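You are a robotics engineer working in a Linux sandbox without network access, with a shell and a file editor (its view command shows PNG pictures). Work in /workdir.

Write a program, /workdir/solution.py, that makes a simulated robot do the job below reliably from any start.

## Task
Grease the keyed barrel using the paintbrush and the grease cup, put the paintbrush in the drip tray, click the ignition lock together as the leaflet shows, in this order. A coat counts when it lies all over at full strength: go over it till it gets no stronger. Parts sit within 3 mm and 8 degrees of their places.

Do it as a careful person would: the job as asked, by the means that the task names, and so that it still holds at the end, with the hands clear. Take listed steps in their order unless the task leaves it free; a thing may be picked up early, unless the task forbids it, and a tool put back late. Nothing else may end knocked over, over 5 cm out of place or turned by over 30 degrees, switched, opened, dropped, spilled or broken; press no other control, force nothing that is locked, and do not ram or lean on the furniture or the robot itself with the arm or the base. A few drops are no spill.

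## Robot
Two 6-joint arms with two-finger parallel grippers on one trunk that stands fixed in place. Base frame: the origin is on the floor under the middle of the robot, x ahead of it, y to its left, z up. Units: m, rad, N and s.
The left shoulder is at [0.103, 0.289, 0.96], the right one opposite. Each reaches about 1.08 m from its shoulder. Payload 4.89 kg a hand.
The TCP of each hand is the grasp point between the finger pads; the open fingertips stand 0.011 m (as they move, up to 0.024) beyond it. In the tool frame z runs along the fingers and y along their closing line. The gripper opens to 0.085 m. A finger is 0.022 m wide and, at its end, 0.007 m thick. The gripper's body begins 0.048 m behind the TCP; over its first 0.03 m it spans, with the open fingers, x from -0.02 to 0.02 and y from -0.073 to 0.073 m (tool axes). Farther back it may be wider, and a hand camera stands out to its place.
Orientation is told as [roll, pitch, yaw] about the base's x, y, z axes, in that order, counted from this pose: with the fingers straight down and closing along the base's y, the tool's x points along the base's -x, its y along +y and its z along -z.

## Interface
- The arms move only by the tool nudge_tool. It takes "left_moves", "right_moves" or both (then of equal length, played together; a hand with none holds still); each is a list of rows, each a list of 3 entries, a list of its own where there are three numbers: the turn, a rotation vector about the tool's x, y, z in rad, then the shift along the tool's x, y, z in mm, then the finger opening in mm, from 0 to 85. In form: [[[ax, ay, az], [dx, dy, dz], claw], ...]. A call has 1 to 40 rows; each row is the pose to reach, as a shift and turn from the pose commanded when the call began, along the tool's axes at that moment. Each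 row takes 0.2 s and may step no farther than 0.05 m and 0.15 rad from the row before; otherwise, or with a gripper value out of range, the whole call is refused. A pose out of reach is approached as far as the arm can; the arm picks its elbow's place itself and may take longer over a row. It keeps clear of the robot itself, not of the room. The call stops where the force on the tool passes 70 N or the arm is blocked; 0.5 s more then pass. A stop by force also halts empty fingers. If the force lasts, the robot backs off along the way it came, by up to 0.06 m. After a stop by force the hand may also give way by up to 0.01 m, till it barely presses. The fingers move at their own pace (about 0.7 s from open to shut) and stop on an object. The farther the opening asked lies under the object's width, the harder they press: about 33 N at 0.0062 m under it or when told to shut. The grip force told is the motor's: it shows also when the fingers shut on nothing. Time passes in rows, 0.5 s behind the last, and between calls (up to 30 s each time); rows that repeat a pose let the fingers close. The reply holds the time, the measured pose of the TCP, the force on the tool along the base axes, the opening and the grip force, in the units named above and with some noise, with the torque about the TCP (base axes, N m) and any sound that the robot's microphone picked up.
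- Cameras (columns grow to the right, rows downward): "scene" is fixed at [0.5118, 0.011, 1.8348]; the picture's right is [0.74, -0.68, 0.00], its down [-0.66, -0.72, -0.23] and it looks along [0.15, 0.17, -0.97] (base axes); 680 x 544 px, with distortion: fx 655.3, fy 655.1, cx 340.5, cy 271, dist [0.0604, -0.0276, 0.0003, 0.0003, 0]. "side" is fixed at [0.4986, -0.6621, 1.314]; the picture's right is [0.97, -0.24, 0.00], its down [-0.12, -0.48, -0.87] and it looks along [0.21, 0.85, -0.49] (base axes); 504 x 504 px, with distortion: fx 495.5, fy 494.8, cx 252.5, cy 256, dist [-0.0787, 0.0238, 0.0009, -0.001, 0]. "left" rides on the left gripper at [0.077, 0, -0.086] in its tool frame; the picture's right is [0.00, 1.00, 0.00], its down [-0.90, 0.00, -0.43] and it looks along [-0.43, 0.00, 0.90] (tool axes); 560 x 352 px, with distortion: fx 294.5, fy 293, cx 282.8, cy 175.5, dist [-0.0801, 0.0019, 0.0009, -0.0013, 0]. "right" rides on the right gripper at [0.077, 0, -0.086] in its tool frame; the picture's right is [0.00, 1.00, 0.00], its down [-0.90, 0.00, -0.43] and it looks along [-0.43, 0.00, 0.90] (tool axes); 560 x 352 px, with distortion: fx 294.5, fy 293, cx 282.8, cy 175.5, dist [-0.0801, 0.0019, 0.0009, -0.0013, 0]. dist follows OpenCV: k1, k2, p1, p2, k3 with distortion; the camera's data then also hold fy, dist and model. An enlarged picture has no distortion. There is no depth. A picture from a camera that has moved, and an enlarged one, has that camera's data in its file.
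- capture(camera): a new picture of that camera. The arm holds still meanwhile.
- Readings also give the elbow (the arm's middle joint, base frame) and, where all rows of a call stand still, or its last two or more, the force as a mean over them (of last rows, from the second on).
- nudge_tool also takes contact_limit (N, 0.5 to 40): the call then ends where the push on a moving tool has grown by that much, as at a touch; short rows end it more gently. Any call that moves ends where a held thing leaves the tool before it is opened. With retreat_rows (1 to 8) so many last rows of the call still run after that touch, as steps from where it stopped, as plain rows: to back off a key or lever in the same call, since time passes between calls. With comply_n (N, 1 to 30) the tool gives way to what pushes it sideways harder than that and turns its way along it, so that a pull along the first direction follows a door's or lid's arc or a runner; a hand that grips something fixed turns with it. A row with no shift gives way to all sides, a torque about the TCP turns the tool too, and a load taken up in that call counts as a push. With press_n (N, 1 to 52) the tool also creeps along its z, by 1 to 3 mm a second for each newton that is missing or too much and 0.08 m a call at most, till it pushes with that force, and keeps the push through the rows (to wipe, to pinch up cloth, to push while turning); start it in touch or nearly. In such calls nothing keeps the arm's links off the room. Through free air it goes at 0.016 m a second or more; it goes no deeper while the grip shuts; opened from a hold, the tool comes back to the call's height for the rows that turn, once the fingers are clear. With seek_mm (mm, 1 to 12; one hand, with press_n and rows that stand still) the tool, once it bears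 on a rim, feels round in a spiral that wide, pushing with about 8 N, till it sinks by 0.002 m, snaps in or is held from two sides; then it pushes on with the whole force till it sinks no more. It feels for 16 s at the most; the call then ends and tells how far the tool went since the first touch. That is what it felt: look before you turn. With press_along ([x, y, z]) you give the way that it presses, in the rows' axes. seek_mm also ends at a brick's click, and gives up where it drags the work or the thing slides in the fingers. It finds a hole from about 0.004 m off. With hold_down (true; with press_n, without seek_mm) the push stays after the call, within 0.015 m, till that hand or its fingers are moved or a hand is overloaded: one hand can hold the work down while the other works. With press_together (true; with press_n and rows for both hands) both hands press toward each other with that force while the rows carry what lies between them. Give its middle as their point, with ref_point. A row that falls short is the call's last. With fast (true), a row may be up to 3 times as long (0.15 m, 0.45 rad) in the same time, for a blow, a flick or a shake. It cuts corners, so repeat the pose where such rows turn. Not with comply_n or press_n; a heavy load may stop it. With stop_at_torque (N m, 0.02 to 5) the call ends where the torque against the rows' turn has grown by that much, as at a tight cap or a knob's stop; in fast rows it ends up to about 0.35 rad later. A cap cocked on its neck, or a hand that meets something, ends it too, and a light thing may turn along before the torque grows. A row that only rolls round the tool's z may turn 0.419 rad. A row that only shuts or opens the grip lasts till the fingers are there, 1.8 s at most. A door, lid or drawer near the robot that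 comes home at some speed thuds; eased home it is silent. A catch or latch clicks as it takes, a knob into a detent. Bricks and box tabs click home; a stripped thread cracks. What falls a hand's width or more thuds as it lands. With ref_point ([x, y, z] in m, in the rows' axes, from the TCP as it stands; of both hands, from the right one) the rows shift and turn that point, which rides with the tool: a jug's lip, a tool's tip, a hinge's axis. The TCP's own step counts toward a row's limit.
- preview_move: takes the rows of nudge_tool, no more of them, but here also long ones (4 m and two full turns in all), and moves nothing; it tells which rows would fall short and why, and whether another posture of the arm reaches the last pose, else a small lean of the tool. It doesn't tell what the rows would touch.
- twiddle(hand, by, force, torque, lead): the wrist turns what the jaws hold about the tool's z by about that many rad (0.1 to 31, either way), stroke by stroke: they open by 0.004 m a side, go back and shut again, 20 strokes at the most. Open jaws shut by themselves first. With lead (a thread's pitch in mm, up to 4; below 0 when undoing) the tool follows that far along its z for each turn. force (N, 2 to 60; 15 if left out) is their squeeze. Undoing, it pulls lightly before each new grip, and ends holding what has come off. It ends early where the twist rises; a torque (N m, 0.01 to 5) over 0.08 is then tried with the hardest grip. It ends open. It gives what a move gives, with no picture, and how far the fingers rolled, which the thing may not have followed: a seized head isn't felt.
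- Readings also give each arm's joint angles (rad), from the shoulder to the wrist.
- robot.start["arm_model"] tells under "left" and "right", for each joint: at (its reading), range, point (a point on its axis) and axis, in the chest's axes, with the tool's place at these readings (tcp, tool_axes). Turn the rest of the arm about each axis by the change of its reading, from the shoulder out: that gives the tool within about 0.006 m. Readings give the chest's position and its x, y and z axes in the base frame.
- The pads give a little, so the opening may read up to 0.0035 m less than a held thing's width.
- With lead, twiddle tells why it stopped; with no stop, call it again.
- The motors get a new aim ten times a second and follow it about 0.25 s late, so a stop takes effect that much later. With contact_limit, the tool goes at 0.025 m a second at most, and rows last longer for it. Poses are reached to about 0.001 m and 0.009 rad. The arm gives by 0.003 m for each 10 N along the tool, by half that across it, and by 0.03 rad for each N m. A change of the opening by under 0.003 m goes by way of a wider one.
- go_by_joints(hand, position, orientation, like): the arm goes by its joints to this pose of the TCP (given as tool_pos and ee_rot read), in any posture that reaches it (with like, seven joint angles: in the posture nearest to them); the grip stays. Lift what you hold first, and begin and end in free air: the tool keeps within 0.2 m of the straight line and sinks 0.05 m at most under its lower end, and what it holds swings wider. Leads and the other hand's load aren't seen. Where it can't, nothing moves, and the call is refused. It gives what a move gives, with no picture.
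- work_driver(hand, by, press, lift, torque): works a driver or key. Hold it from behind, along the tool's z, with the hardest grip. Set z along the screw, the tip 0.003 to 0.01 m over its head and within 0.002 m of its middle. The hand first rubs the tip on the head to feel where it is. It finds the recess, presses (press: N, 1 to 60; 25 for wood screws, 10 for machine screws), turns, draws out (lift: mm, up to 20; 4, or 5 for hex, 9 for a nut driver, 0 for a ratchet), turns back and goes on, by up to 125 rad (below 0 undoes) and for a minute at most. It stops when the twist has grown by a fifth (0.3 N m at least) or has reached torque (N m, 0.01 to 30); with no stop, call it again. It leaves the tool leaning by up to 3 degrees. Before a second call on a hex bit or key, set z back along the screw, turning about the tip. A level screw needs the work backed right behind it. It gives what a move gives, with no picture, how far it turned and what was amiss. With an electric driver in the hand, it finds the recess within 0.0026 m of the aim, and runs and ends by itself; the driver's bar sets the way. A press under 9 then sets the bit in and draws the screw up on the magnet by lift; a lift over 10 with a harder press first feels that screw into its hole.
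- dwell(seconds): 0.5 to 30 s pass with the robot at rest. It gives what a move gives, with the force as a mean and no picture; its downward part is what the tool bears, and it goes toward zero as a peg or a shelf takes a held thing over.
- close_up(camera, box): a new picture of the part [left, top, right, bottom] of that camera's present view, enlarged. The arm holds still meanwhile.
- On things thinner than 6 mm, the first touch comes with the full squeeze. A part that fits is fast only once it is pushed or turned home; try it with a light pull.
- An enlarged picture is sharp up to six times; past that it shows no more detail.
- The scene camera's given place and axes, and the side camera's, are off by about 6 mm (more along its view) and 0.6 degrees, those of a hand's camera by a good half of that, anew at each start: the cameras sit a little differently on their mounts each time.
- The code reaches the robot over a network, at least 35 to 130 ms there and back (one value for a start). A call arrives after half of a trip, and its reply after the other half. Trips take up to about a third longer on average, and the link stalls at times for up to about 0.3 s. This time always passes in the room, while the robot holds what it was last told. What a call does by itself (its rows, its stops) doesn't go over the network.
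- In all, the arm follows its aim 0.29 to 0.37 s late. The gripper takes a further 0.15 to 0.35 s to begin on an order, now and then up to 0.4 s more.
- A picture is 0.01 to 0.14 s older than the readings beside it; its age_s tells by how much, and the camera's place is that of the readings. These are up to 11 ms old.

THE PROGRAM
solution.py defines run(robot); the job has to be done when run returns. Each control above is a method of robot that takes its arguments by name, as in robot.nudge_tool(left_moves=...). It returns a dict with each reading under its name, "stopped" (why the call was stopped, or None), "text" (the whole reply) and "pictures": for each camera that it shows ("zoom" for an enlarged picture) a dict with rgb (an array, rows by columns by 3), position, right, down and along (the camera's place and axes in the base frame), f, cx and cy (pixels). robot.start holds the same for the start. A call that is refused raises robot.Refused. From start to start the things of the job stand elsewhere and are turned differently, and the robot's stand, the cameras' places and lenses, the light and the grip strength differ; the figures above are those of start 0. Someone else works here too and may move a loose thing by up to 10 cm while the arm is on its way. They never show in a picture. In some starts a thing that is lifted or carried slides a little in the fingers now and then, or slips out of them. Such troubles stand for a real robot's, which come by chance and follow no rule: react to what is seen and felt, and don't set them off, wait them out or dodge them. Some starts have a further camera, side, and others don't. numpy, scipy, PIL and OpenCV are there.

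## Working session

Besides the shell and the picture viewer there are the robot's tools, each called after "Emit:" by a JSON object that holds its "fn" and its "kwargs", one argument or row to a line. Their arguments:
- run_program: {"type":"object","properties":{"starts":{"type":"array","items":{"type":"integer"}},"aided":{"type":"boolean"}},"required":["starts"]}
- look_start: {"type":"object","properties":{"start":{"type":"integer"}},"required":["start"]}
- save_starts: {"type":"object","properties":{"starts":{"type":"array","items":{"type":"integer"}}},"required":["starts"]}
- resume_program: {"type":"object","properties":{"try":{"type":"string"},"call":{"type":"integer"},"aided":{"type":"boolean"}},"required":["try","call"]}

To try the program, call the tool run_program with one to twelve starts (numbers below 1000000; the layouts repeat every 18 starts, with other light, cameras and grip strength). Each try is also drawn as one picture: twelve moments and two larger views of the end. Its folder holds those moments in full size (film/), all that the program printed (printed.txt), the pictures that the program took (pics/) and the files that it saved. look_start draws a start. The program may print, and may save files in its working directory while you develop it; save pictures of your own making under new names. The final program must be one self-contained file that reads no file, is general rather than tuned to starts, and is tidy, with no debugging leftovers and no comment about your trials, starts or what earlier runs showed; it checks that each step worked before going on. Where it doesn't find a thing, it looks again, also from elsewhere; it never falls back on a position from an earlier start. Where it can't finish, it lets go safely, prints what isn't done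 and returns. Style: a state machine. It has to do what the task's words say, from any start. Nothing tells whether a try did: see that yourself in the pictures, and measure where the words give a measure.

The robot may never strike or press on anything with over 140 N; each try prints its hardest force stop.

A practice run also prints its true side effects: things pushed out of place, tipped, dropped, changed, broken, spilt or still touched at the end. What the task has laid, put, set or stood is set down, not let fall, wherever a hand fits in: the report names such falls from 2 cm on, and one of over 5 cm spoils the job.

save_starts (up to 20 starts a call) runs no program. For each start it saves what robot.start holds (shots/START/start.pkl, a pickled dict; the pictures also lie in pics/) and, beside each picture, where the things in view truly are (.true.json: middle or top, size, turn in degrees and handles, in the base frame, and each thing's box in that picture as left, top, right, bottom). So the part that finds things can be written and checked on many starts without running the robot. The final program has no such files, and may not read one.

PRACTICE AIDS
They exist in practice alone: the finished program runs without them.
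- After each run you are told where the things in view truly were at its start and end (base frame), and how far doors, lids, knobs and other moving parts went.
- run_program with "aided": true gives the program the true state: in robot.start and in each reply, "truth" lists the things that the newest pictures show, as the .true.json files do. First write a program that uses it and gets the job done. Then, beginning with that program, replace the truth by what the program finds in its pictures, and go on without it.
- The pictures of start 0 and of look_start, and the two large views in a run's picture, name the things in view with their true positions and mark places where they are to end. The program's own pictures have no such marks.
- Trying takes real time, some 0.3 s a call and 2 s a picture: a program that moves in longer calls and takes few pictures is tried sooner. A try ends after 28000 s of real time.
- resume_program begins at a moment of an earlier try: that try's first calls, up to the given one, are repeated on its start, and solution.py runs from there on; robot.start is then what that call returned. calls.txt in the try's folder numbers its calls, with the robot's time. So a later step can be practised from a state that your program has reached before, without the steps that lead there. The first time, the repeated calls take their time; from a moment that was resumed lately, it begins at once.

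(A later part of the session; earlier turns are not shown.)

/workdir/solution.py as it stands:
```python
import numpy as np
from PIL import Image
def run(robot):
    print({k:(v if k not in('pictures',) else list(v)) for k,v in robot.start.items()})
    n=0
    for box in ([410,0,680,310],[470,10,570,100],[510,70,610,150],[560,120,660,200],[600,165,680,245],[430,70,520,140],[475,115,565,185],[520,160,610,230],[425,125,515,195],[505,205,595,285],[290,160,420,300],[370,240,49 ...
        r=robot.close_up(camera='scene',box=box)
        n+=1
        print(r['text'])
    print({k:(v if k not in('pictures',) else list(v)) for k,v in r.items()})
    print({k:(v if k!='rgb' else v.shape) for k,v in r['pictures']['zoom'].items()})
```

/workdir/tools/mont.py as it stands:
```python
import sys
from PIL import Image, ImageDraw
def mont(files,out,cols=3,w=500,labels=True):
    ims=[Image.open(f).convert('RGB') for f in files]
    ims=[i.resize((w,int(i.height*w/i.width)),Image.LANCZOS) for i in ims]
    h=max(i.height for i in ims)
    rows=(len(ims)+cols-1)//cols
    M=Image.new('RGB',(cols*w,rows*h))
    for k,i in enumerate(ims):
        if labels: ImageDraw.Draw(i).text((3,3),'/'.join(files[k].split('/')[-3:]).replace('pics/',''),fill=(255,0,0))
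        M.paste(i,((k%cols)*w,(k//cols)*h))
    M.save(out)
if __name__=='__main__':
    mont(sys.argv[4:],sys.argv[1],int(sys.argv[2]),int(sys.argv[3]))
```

```bash
cd /workdir; cat > tools/base.py <<'EOF'
import numpy as np, cv2, pickle, json
from scipy.spatial.transform import Rotation as Rot
R0=np.diag([-1.,1.,-1.])
CAM_P=np.array([0.077,0,-0.086]); CAM_A=np.array([-0.4313,0,0.9022])
def rz(a): return Rot.from_rotvec([0,0,a]).as_matrix()
def ry(a): return Rot.from_rotvec([0,a,0]).as_matrix()
def rx(a): return Rot.from_rotvec([a,0,0]).as_matrix()
def D(a): return np.radians(a)
class Bot:
    def __init__(s,robot):
        s.r=robot; s.last=dict(robot.start); s.grip={h:robot.start[h+'_gripper_width']*1000 for h in('left','right')}
        for h in s.grip:
            s.grip[h]=min(85,s.grip[h])
            if robot.start[h+'_gripper_force']>5: s.grip[h]=0
        s.truth={}
        s.take(robot.start)
    def take(s,r):
        s.last.update(r)
        for t in r.get('truth',[]) or []: s.truth[t['name']]=t
        return r
    def pose(s,h):
        return np.array(s.last[h+'_tool_pos']), Rot.from_euler('xyz',s.last[h+'_ee_rot']).as_matrix()@R0
    def rows(s,h,way,step=0.045,turn=0.14,grip=None):
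        p0,Q0=s.pose(h); p,Q=p0,Q0; out=[]
        if grip is not None: s.grip[h]=grip
        for (p1,Q1) in way:
            p1=np.array(p1,float)
            rv=Rot.from_matrix(Q.T@Q1).as_rotvec()
            n=max(1,int(np.ceil(max(np.linalg.norm(p1-p)/step,np.linalg.norm(rv)/turn))))
            for k in range(1,n+1):
                pk=p+(p1-p)*k/n; Qk=Q@Rot.from_rotvec(rv*k/n).as_matrix()
                out.append([Rot.from_matrix(Q0.T@Qk).as_rotvec().tolist(),(1000*Q0.T@(pk-p0)).tolist(),float(s.grip[h])])
            p,Q=p1,Q1
        return out
    def path(s,h,way,step=0.045,turn=0.14,grip=None,**kw):
        rows=s.rows(h,way,step,turn,grip)
        assert len(rows)<=40,len(rows)
        r=s.take(s.r.nudge_tool(**{h+'_moves':rows},**kw))
        return r
    def move(s,h,p,Q=None,**kw):
        if Q is None: Q=s.pose(h)[1]
        return s.path(h,[(p,Q)],**kw)
    def jaw(s,h,w,n=1):
        s.grip[h]=w
        return s.take(s.r.nudge_tool(**{h+'_moves':[[[0,0,0],[0,0,0],w]]*n}))
    def view_pose(s,target,dist,Q):
        return np.array(target)-Q@(CAM_P+CAM_A*dist)
    def zoom(s,cam,pt,half,pic=None):
        c=s.campose(cam)
        d=np.array(pt)-c['position']; z=d@c['along']
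        x,y=d@c['right']/z,d@c['down']/z
        k=c['dist']; r2=x*x+y*y; g=1+k[0]*r2+k[1]*r2*r2
        u=c['cx']+c['f']*x*g; v=c['cy']+c['fy']*y*g; hh=half/z*c['f']
        H,W=c['rgb'].shape[:2]; hw=hh*W/H
        box=[int(max(0,u-hw)),int(max(0,v-hh)),int(min(W,u+hw)),int(min(H,v+hh))]
        return s.take(s.r.close_up(camera=cam,box=box))
    def campose(s,cam):
        c=dict(s.r.start['pictures'][cam]) if cam in s.r.start.get('pictures',{}) else dict(f=294.5,fy=293.,cx=282.8,cy=175.5,dist=[-0.0801,0.0019],rgb=np.zeros((352,560,3)))
        if cam in('left','right'):
            p,Q=s.pose(cam); c.update(position=p+Q@CAM_P,along=Q@CAM_A,right=Q[:,1],down=Q@np.array([-0.9022,0,-0.4313]))
        return c
    def say(s,tag,h,r=None):
        r=r or s.last
        print(tag,'t',r.get('time'),'p',r[h+'_tool_pos'],'e',r[h+'_ee_rot'],'F',r[h+'_ft_force'],'T',r[h+'_torque'],'w',r[h+'_gripper_width'],r[h+'_gripper_force'],'stop',r['stopped'],[l for l in r['text'].split('\n') if not l.startswith(('left_','right_','time','chest'))])
EOF
cat > tools/e1.py <<'EOF'
def run(robot):
    b=Bot(robot); T=dict(b.truth)
    h='left'
    first=True
    for name,half in (('keyed barrel',.036),('ignition housing',.036),('detent ring',.02),('contact rotor',.02),('face cap',.02),('switch base',.03),('sock',.035),('nest',.06),('tip',.04)):
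        c={'sock':[0.735,-0.012,0.755],'nest':[0.765,0.075,0.755],'tip':[0.641,0.11,0.765]}.get(name) or T[name]['centre']
        for yaw,pitch,dist in ((0,25.5,.2),(0,-35,.2),(-80,-25,.2)):
            Q=rz(D(yaw))@ry(D(pitch))@R0
            p=b.view_pose(c,dist,Q)
            cur=b.pose(h)[0]
            r=b.path(h,[([cur[0],cur[1],max(cur[2],.92)],b.pose(h)[1]),([p[0],p[1],max(p[2],.92)],Q),(p,Q)])
            b.say(name,h)
            if first: print(r['text'],list(r),list(r['pictures'])); first=False
            r=b.zoom(h,c,half)
            print(r['text'])
EOF
cat tools/base.py tools/e1.py > solution.py
```

```text
(no output)
```

Emit:
{"fn": "run_program", "kwargs": {
  "starts": [0],
  "aided": true
}}

```text
start 0: the program ran to its end; ended at 104 s after 54 calls; force stops 0; side effects: none; picture: runs/003_start0/film.png
truly, at the start (base frame, m): paintbrush middle [0.641, 0.006, 0.765], turned 90.0 degrees; keyed barrel middle [0.819, 0.29, 0.778], turned 135.0 degrees; grease cup middle [0.761, -0.115, 0.766], turned 47.0 degrees; drip tray top [0.868, -0.007, 0.744], turned -90.0 degrees; switch base middle [0.582, -0.072, 0.752], turned -4.0 degrees; contact rotor middle [0.643, 0.351, 0.749], turned -116.0 degrees; detent ring middle [0.758, 0.38, 0.744], turned 26.0 degrees; ignition housing middle [0.762, 0.227, 0.769], turned 152.0 degrees; face cap middle [0.685, 0.088, 0.745], turned 173.0 degrees
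truly, at the end (base frame, m): paintbrush middle [0.641, 0.006, 0.765], turned 90.0 degrees; keyed barrel middle [0.819, 0.29, 0.778], turned 135.0 degrees; grease cup middle [0.761, -0.115, 0.766], turned 47.0 degrees; drip tray top [0.868, -0.007, 0.744], turned -90.0 degrees; switch base middle [0.582, -0.072, 0.752], turned -4.0 degrees; contact rotor middle [0.614, 0.404, 0.749], turned -115.0 degrees; detent ring middle [0.758, 0.38, 0.744], turned 26.0 degrees; ignition housing middle [0.762, 0.227, 0.769], turned 152.0 degrees; face cap middle [0.685, 0.088, 0.745], turned 173.0 degrees; drip tray middle [0.868, -0.007, 0.747], turned -90.0 degrees; black lever middle [0.866, 0.401, 0.759], turned -90.0 degrees; red lever middle [0.928, 0.401, 0.759], turned -90.0 degrees; white lever middle [0.866, 0.477, 0.759], turned -90.0 degrees; ignition lock leaflet middle [1.051, 0.088, 0.873], turned -92.0 degrees; blue lever middle [0.99, 0.401, 0.759], turned -90.0 degrees; green lever middle [0.928, 0.477, 0.759], turned -90.0 degrees
cy of its own
sock t 73.4 p [0.7505, -0.0121, 0.9199] e [-0.056, 0.375, -0.128] F [-1.5, 0.3, 0.7] T [0.01, -0.02, 0.05] w 0.0852 0.1 stop None ['left hand out of reach, approached as far as the arm can: row 14 (row 14: joint 3 at its end (1 is at the shoulder); short by 0.017 m and 0.14 rad)', "left joints allow a turn about the tool's z of: [3.142, -2.793]"]
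4.61 times; it has an f, cx and cy of its own
sock t 76.8 p [0.6723, -0.0127, 0.8248] e [0.0, -0.611, 0.0] F [-0.3, -0.7, 0.0] T [0.03, 0.02, 0.03] w 0.0852 0.0 stop None ["left joints allow a turn about the tool's z of: [3.491, -2.618]"]
3.35 times; it has an f, cx and cy of its own
sock t 80.9 p [0.7283, 0.0356, 0.8389] e [0.004, -0.435, -1.403] F [-1.0, -0.3, 0.5] T [-0.03, 0.03, 0.01] w 0.0852 0.0 stop None ["left joints allow a turn about the tool's z of: [1.92, -4.189]"]
3.35 times; it has an f, cx and cy of its own
nest t 84.6 p [0.7894, 0.0727, 0.9193] e [-0.052, 0.38, -0.125] F [-0.2, -0.4, 0.8] T [-0.01, -0.01, -0.01] w 0.0852 0.0 stop None ['left hand out of reach, approached as far as the arm can: row 14 (row 14: joint 3 at its end (1 is at the shoulder); short by 0.008 m and 0.14 rad)', "left joints allow a turn about the tool's z of: [3.142, -2.793]"]
2.63 times; it has an f, cx and cy of its own
nest t 88.1 p [0.7038, 0.0764, 0.8281] e [-0.002, -0.611, -0.002] F [0.3, 0.1, -0.3] T [0.0, -0.03, -0.06] w 0.0852 0.0 stop None ["left joints allow a turn about the tool's z of: [3.316, -2.618]"]
1.91 times; it has an f, cx and cy of its own
nest t 92.2 p [0.756, 0.1219, 0.8363] e [0.002, -0.435, -1.394] F [-0.4, -0.1, 0.1] T [0.01, 0.0, 0.0] w 0.0852 0.0 stop None ["left joints allow a turn about the tool's z of: [1.745, -4.189]"]
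1.90 times; it has an f, cx and cy of its own
tip t 96.3 p [0.6724, 0.1105, 0.8539] e [-0.002, 0.449, -0.002] F [0.3, -1.0, 0.6] T [0.02, 0.01, -0.01] w 0.0852 0.1 stop None ["left joints allow a turn about the tool's z of: [3.142, -2.793]"]
2.91 times; it has an f, cx and cy of its own
tip t 99.7 p [0.5775, 0.1064, 0.836] e [0.005, -0.614, -0.005] F [-0.3, -0.7, -0.3] T [0.0, -0.01, -0.02] w 0.0852 0.0 stop None ["left joints allow a turn about the tool's z of: [3.316, -2.618]"]
2.94 times; it has an f, cx and cy of its own
tip t 103.6 p [0.6356, 0.1609, 0.8476] e [-0.004, -0.438, -1.393] F [0.2, -0.2, 1.2] T [0.0, -0.02, -0.05] w 0.0852 0.1 stop None ["left joints allow a turn about the tool's z of: [1.571, -4.363]"]
2.97 times; it has an f, cx and cy of its own
```

```bash
cd /workdir; ls runs/003_start0/pics | grep png | tr '\n' ' '; head -c 3000 runs/003_start0/printed.txt; python3 tools/mont.py tmp/m.png 3 660 $(ls runs/003_start0/pics/*zoom.png | head -12);  python3 tools/mont.py tmp/m2.png 3 660 $(ls runs/003_start0/pics/*zoom.png | tail -15)
```

```text
000_left.png 000_right.png 000_scene.png 000_side.png 002_zoom.png 005_zoom.png 007_zoom.png 010_zoom.png 012_zoom.png 015_zoom.png 017_zoom.png 020_zoom.png 022_zoom.png 025_zoom.png 027_zoom.png 030_zoom.png 032_zoom.png 035_zoom.png 037_zoom.png 040_zoom.png 042_zoom.png 045_zoom.png 047_zoom.png 050_zoom.png 052_zoom.png 055_zoom.png 057_zoom.png 060_zoom.png 062_zoom.png 065_zoom.png 067_zoom.png keyed barrel t 3.2 p [0.8367, 0.2987, 0.9325] e [-0.002, 0.419, -0.002] F [-0.6, -0.4, 0.3] T [0.0, 0.0, 0.0] w 0.0852 0.0 stop None ['left hand out of reach, approached as far as the arm can: row 11 (row 11: joint 3 at its end (1 is at the shoulder); short by 0.02 m and 0.017 rad)', "left joints allow a turn about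 the tool's z of: [2.967, -2.967]"]
time: 3.2
left_tool_pos: [0.8367, 0.2987, 0.9325]
left_ee_rot: [-0.002, 0.419, -0.002]
left_ft_force: [-0.6, -0.4, 0.3]
left_torque: [0.0, 0.0, 0.0]
left_gripper_width: 0.0852
left_gripper_force: 0.0
left_joint angles: [-0.016, 1.237, 0.0, 0.089, 0.908, 1.576, -0.016]
left_elbow: [0.4614, 0.4201, 1.0966]
left hand out of reach, approached as far as the arm can: row 11 (row 11: joint 3 at its end (1 is at the shoulder); short by 0.02 m and 0.017 rad)
right_tool_pos: [0.3849, -0.0501, 1.2189]
right_ee_rot: [0.0, 0.0, 0.0]
right_ft_force: [-0.7, -0.2, 0.2]
right_torque: [-0.01, -0.02, 0.0]
right_gripper_width: 0.0852
right_gripper_force: 0.1
right_joint angles: [0.574, -0.026, 0.0, 1.401, 1.375, 1.571, 0.574]
right_elbow: [0.0469, -0.4208, 1.385]
left joints allow a turn about the tool's z of: [2.967, -2.967]
chest position: [-0.0001, 0.0, 0.9598]
chest axes: [[1.0, -0.0001, 0.0001], [0.0001, 1.0, 0.0], [-0.0001, 0.0, 1.0]] ['stopped', 'text', 'time', 'left_tool_pos', 'left_ee_rot', 'left_ft_force', 'left_torque', 'left_gripper_width', 'left_gripper_force', 'left_joint angles', 'left_elbow', 'left hand out of reach, approached as far as the arm can', 'right_tool_pos', 'right_ee_rot', 'right_ft_force', 'right_torque', 'right_gripper_width', 'right_gripper_force', 'right_joint angles', 'right_elbow', "left joints allow a turn about the tool's z of", 'chest position', 'chest axes', 'truth', 'pictures'] []
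4.32 times; it has an f, cx and cy of its own
keyed barrel t 6.4 p [0.7556, 0.2901, 0.8486] e [0.005, -0.606, -0.003] F [0.0, 0.3, -0.9] T [0.03, -0.01, 0.0] w 0.0852 0.0 stop None ["left joints allow a turn about the tool's z of: [2.967, -2.967]"]
3.28 times; it has an f, cx and cy of its own
keyed barrel t 10.3 p [0.8108, 0.3342, 0.8605] e [0.005, -0.441, -1.394] F [0.2, 0.0, 0.1] T [-0.01, 0.01, -0.04] w 0.0852 0.1 stop None ["left joints allow a turn about the tool's z of: [1.396, -4.538]"]
3.22 times; it has an f, cx and cy of its own
ignition housing t 14.5 p [0.7946, 0.2293, 0.8562] e [0.003, 0.45, 0.0] F [-0.1, 0.1, -0.5] T [-0.02, 0.05, 0.0] w 0.0852 0.0 stop None ["left joints allow a turn about the tool's z of: [2.967, -2.967]"]
3.22 times; it has an f, cx and cy of its own
ignition housing t 17.9 p [0.7016, 0.2264, 0.8429] e [-0.004, -0.616, -0.002] F [1.2, 0.0, -0.2] T [0.02, 0.03, -0.04] w 0.0852 0.0 stop None ["left joints allow a turn about the tool's z of: [3.142, -2.967]"]
3.25 times; it has an f, cx and cy of its own
ignition housing t 21.8 p [0.7517, 0.276, 0.8496] e [-0.004, -0.433, -1.393] F [0.3, -0.7, -0.6] T [-0.02, -0.01, -0.02] w 0.0852 0.1 stop None ["left joints allow a turn ab
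```

View /workdir/tmp/m.png

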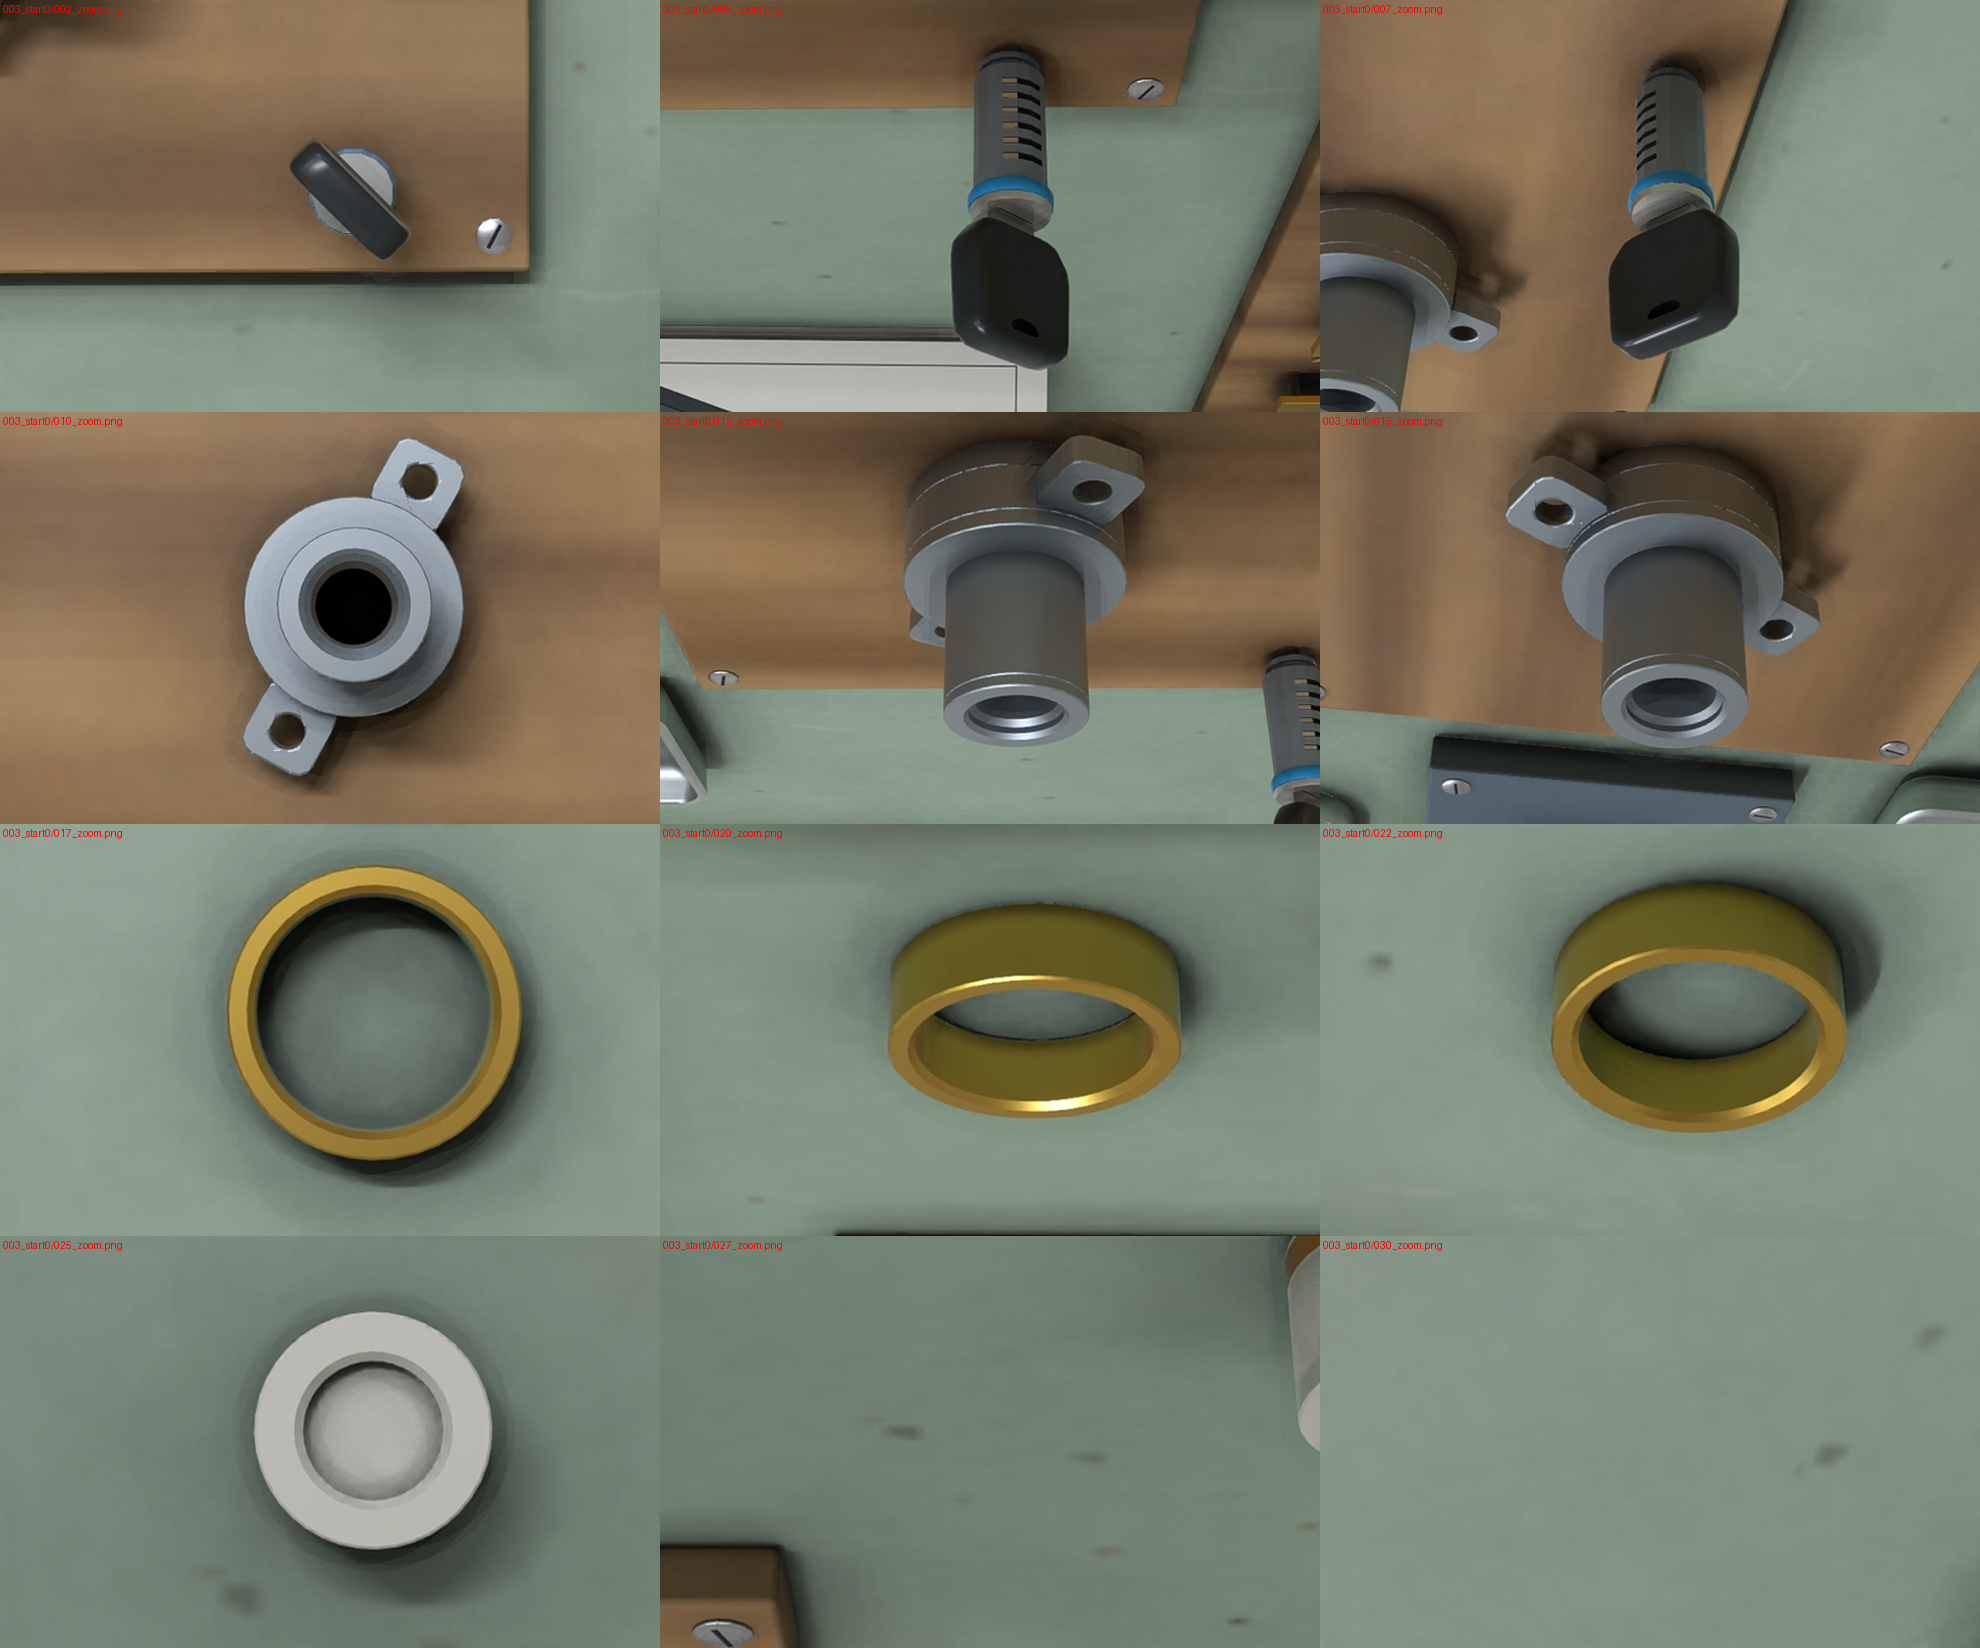

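View /workdir/tmp/m2.png

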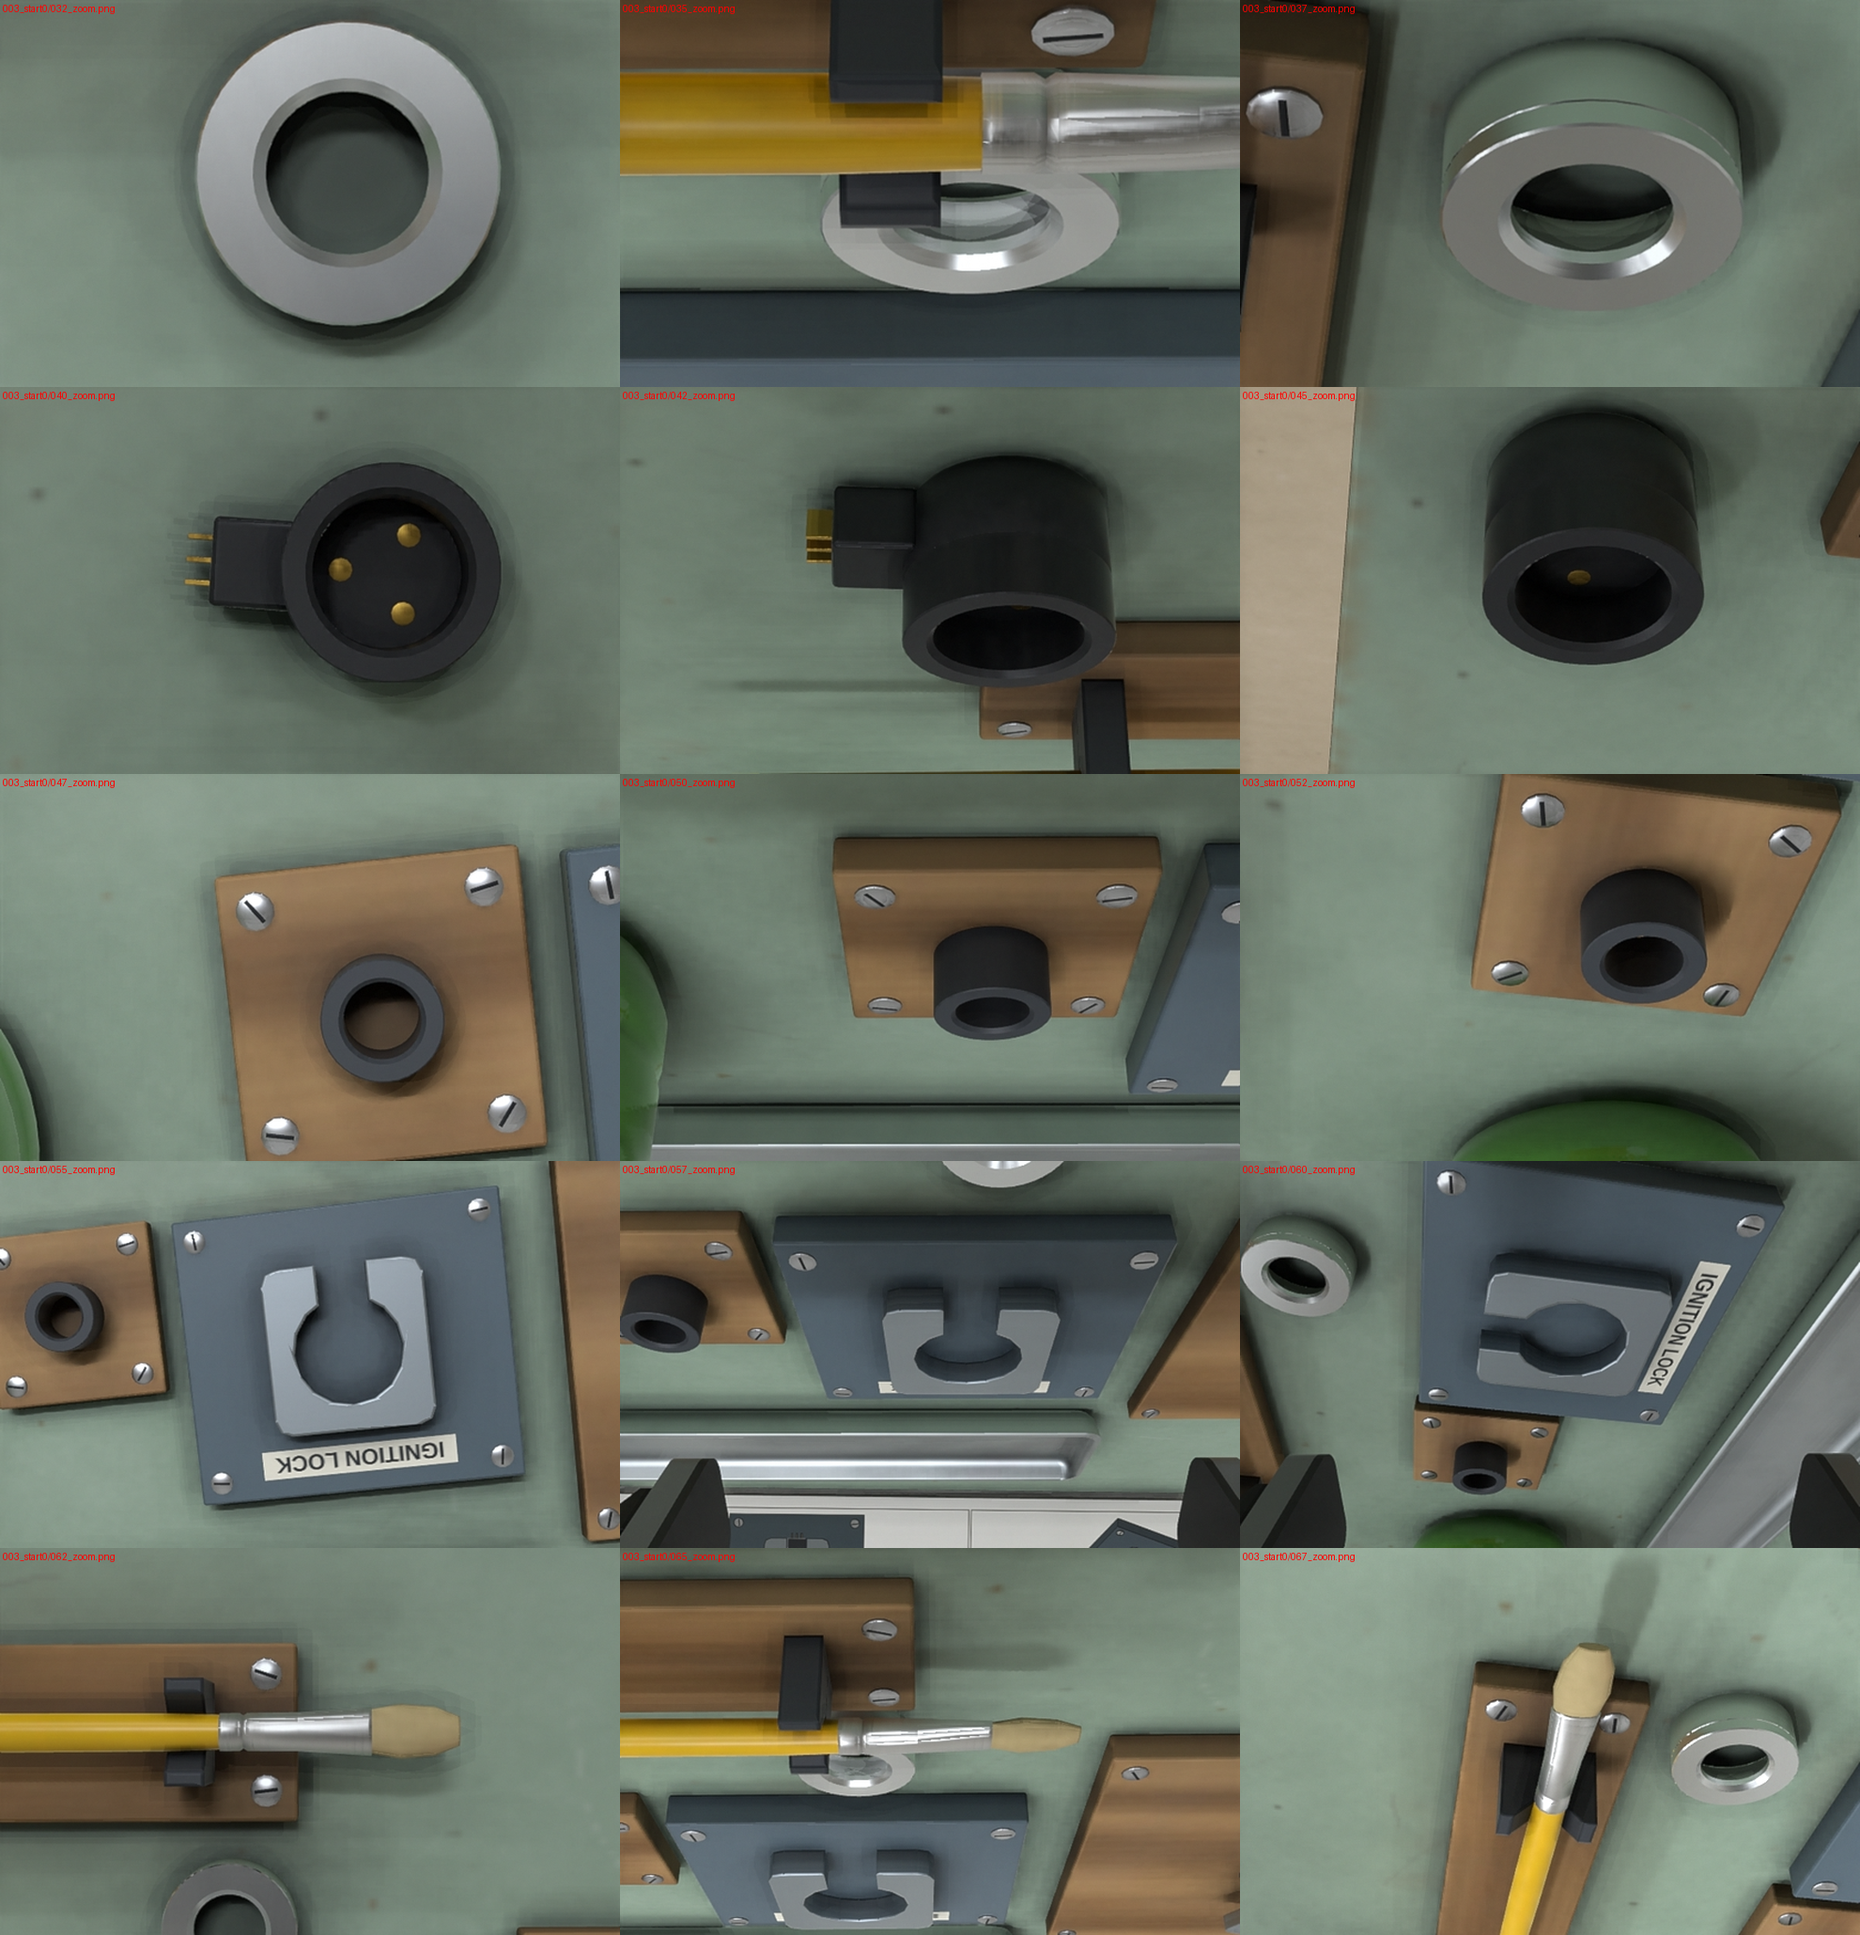

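```bash
cd /workdir
cat > tools/e2.py <<'EOF'
def run(robot):
    b=Bot(robot); T=dict(b.truth)
    h='left'
    # leaflet
    Q=ry(D(-30))@R0
    b.move(h,[0.80,0.09,0.93],Q); b.say('leaf',h)
    r=robot.capture(camera='left')
    for box in ([60,10,220,110],[200,10,360,110],[340,10,500,110],[200,90,360,190],[60,90,220,190],[340,90,500,190]):
        robot.close_up(camera='left',box=box)
    b.move(h,[0.75,0.2,0.95],R0)
    # fingertip lengths
    b.move(h,[0.62,0.22,0.80],R0)
    for w in (85,50,30,15,0):
        b.jaw(h,w)
        b.move(h,[0.62,0.22,0.772],R0)
        r=b.path(h,[([0.62,0.22,0.745],R0)],step=0.002,contact_limit=3); b.say('touch %d'%w,h)
        r=b.take(robot.dwell(seconds=0.5)); b.say('dwell',h)
        b.move(h,[0.62,0.22,0.80],R0)
    b.jaw(h,40)
    c=np.array(T['keyed barrel']['centre']); Q=rz(D(45))@R0
    b.path(h,[([0.62,0.22,0.88],R0),(c+[0,0,.1],Q),([c[0],c[1],0.812],Q)]); b.say('at barrel',h)
    b.jaw(h,0); b.say('grip',h)
    b.path(h,[(c+[0,0,.1],Q),([0.6,0.12,0.95],R0)]); b.say('lift',h)
    robot.capture(camera='left')
    Qr=rz(D(90))@ry(D(-60))@R0
    tgt=np.array([0.6,0.12,0.92])
    b.move('right',b.view_pose(tgt,0.22,Qr),Qr); b.say('right','right')
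    for yaw in (0,45,90,135,90,-45,-90,-135,-170):
        b.move(h,[0.6,0.12,0.95],rz(D(yaw))@R0); b.say('yaw',h)
        b.zoom('right',tgt,0.032)
        print(b.truth['keyed barrel'])
    b.move(h,[0.6,0.12,0.95],R0)
EOF
cat tools/base.py tools/e2.py > solution.py
```

```text
(no output)
```

Emit:
{"fn": "run_program", "kwargs": {
  "starts": [0],
  "aided": true
}}

```text
start 0: the program ran to its end; ended at 79 s after 60 calls; force stops 0; side effects: ig barrel is still touched; picture: runs/004_start0/film.png
truly, at the start (base frame, m): paintbrush middle [0.641, 0.006, 0.765], turned 90.0 degrees; keyed barrel middle [0.819, 0.29, 0.778], turned 135.0 degrees; grease cup middle [0.761, -0.115, 0.766], turned 47.0 degrees; drip tray top [0.868, -0.007, 0.744], turned -90.0 degrees; switch base middle [0.582, -0.072, 0.752], turned -4.0 degrees; contact rotor middle [0.643, 0.351, 0.749], turned -116.0 degrees; detent ring middle [0.758, 0.38, 0.744], turned 26.0 degrees; ignition housing middle [0.762, 0.227, 0.769], turned 152.0 degrees; face cap middle [0.685, 0.088, 0.745], turned 173.0 degrees
truly, at the end (base frame, m): paintbrush middle [0.641, 0.006, 0.765], turned 90.0 degrees; keyed barrel middle [0.601, 0.12, 0.916], turned 90.0 degrees; grease cup middle [0.761, -0.115, 0.766], turned 47.0 degrees; drip tray top [0.868, -0.007, 0.744], turned -90.0 degrees; switch base middle [0.582, -0.072, 0.752], turned -4.0 degrees; contact rotor middle [0.643, 0.351, 0.749], turned -116.0 degrees; detent ring middle [0.758, 0.38, 0.744], turned 26.0 degrees; ignition housing middle [0.762, 0.227, 0.769], turned 152.0 degrees; face cap middle [0.685, 0.088, 0.745], turned 173.0 degrees; drip tray middle [0.868, -0.007, 0.747], turned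 -90.0 degrees; black lever middle [0.866, 0.401, 0.759], turned -90.0 degrees
{'name': 'keyed barrel', 'centre': [0.602, 0.121, 0.914], 'size': [0.015, 0.024, 0.059], 'yaw': 135.0, 'tilt': 0, 'foot_top_z': [0.885, 0.944]}
yaw t 59.2 p [0.5995, 0.121, 0.9502] e [0.004, 0.002, 1.573] F [0.5, -0.5, -1.3] T [0.0, -0.03, 0.0] w 0.0064 31.5 stop None ["left joints allow a turn about the tool's z of: [4.887, -1.047]"]
{'name': 'keyed barrel', 'centre': [0.6, 0.122, 0.916], 'size': [0.015, 0.024, 0.059], 'yaw': -180.0, 'tilt': 0, 'foot_top_z': [0.887, 0.946]}
yaw t 61.4 p [0.6002, 0.1192, 0.9501] e [-0.004, 0.0, 2.358] F [0.7, 0.8, -0.3] T [-0.01, 0.04, 0.01] w 0.0064 32.5 stop None ["left joints allow a turn about the tool's z of: [5.585, -0.349]"]
{'name': 'keyed barrel', 'centre': [0.599, 0.12, 0.916], 'size': [0.015, 0.024, 0.059], 'yaw': -135.0, 'tilt': 0, 'foot_top_z': [0.886, 0.946]}
yaw t 63.5 p [0.5994, 0.1196, 0.9493] e [0.002, 0.002, 1.574] F [0.3, -0.2, 0.8] T [-0.01, 0.01, 0.01] w 0.0064 32.4 stop None ["left joints allow a turn about the tool's z of: [4.887, -1.047]"]
{'name': 'keyed barrel', 'centre': [0.599, 0.121, 0.915], 'size': [0.015, 0.024, 0.059], 'yaw': -180.0, 'tilt': 0, 'foot_top_z': [0.886, 0.945]}
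yaw t 67.8 p [0.6002, 0.12, 0.9512] e [-0.001, 0.002, -0.787] F [-0.3, 0.2, -0.9] T [0.0, 0.0, -0.01] w 0.0064 31.9 stop None ["left joints allow a turn about the tool's z of: [2.443, -3.491]"]
{'name': 'keyed barrel', 'centre': [0.601, 0.119, 0.917], 'size': [0.015, 0.024, 0.059], 'yaw': 45.0, 'tilt': 0, 'foot_top_z': [0.888, 0.947]}
yaw t 70.1 p [0.6003, 0.1198, 0.9498] e [-0.003, 0.002, -1.569] F [1.0, 0.4, -0.2] T [-0.03, 0.0, -0.02] w 0.0064 32.1 stop None ["left joints allow a turn about the tool's z of: [1.745, -4.189]"]
{'name': 'keyed barrel', 'centre': [0.6, 0.119, 0.916], 'size': [0.015, 0.024, 0.059], 'yaw': 0.0, 'tilt': 0, 'foot_top_z': [0.886, 0.946]}
yaw t 72.2 p [0.6001, 0.12, 0.9492] e [0.003, 0.0, -2.358] F [0.0, 0.1, -0.5] T [0.0, -0.01, -0.02] w 0.0064 31.8 stop None ["left joints allow a turn about the tool's z of: [0.873, -5.061]"]
{'name': 'keyed barrel', 'centre': [0.599, 0.119, 0.915], 'size': [0.015, 0.024, 0.059], 'yaw': -45.0, 'tilt': 0, 'foot_top_z': [0.886, 0.945]}
yaw t 74.1 p [0.6, 0.12, 0.9503] e [0.003, 0.0, -2.966] F [0.5, -0.2, 0.4] T [-0.01, 0.01, 0.01] w 0.0064 31.8 stop None ["left joints allow a turn about the tool's z of: [0.349, -5.585]"]
{'name': 'keyed barrel', 'centre': [0.599, 0.12, 0.916], 'size': [0.015, 0.024, 0.059], 'yaw': -80.0, 'tilt': 0, 'foot_top_z': [0.887, 0.946]}
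```

```bash
cd /workdir; grep -E "touch|dwell|grip|lift|at barrel" runs/004_start0/printed.txt | cut -c1-260 | sed 's/"left joints.*//'; python3 tools/mont.py tmp/m.png 3 500 $(ls runs/004_start0/pics/*zoom.png )
```

```text
touch 85 t 12.3 p [0.6191, 0.2201, 0.7509] e [0.0, -0.003, 0.0] F [0.0, 0.3, 1.2] T [-0.02, -0.01, 0.0] w 0.0852 0.1 stop stopped in row 12 (left hand): the force on the tool changed by as much as was asked; the commanded pose now lies on the row's line, as fa
dwell t 13.4 p [0.619, 0.2202, 0.7509] e [0.0, -0.003, 0.0] F [-0.2, 0.2, 0.4] T [0.0, 0.0, 0.02] w 0.0852 0.3 stop None []
touch 50 t 19.8 p [0.62, 0.2217, 0.7609] e [0.0, 0.0, 0.0] F [1.0, -0.6, 0.9] T [0.0, 0.03, 0.01] w 0.0503 0.1 stop stopped in row 8 (left hand): the force on the tool changed by as much as was asked; the commanded pose now lies on the row's line, as far along
dwell t 20.9 p [0.62, 0.2217, 0.7609] e [0.0, -0.001, 0.0] F [0.0, -0.6, 0.7] T [0.02, -0.01, -0.06] w 0.0503 0.0 stop None []
touch 30 t 26.4 p [0.6214, 0.2199, 0.7635] e [0.0, 0.002, 0.0] F [-0.6, -0.2, 0.4] T [-0.01, -0.05, -0.01] w 0.0302 0.0 stop stopped in row 7 (left hand): the force on the tool changed by as much as was asked; the commanded pose now lies on the row's line, as 
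dwell t 27.5 p [0.6206, 0.219, 0.7635] e [0.0, 0.002, 0.0] F [-0.1, -0.4, 0.7] T [0.0, 0.01, -0.02] w 0.0302 0.1 stop None []
touch 15 t 32.8 p [0.6209, 0.22, 0.7641] e [0.0, 0.002, 0.0] F [0.7, 1.1, 0.1] T [0.01, 0.01, -0.01] w 0.0151 0.0 stop stopped in row 7 (left hand): the force on the tool changed by as much as was asked; the commanded pose now lies on the row's line, as far al
dwell t 33.9 p [0.6209, 0.22, 0.7641] e [0.0, 0.002, 0.0] F [0.3, 0.6, 0.8] T [0.01, 0.01, 0.0] w 0.0151 0.1 stop None []
touch 0 t 39.4 p [0.6204, 0.2205, 0.764] e [0.0, 0.002, 0.0] F [0.4, -0.3, -0.2] T [0.0, -0.04, 0.01] w 0.0 23.9 stop stopped in row 6 (left hand): the force on the tool changed by as much as was asked; the commanded pose now lies on the row's line, as far alo
dwell t 40.5 p [0.6204, 0.2205, 0.764] e [0.0, 0.002, 0.0] F [0.1, 0.2, 0.0] T [0.0, 0.01, 0.03] w 0.0 23.4 stop None []
at barrel t 46.1 p [0.8181, 0.2889, 0.8117] e [0.002, 0.005, 0.783] F [0.6, 0.4, -0.7] T [-0.04, 0.02, -0.02] w 0.0399 0.0 stop None [
grip t 47.7 p [0.8179, 0.289, 0.8115] e [0.002, 0.005, 0.783] F [-0.1, -0.7, -1.4] T [-0.02, 0.0, 0.06] w 0.0064 32.0 stop None [
lift t 50.3 p [0.6002, 0.1202, 0.9503] e [0.002, -0.002, 0.002] F [-0.3, 0.1, 0.1] T [0.0, -0.01, 0.01] w 0.0064 31.7 stop None [
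```

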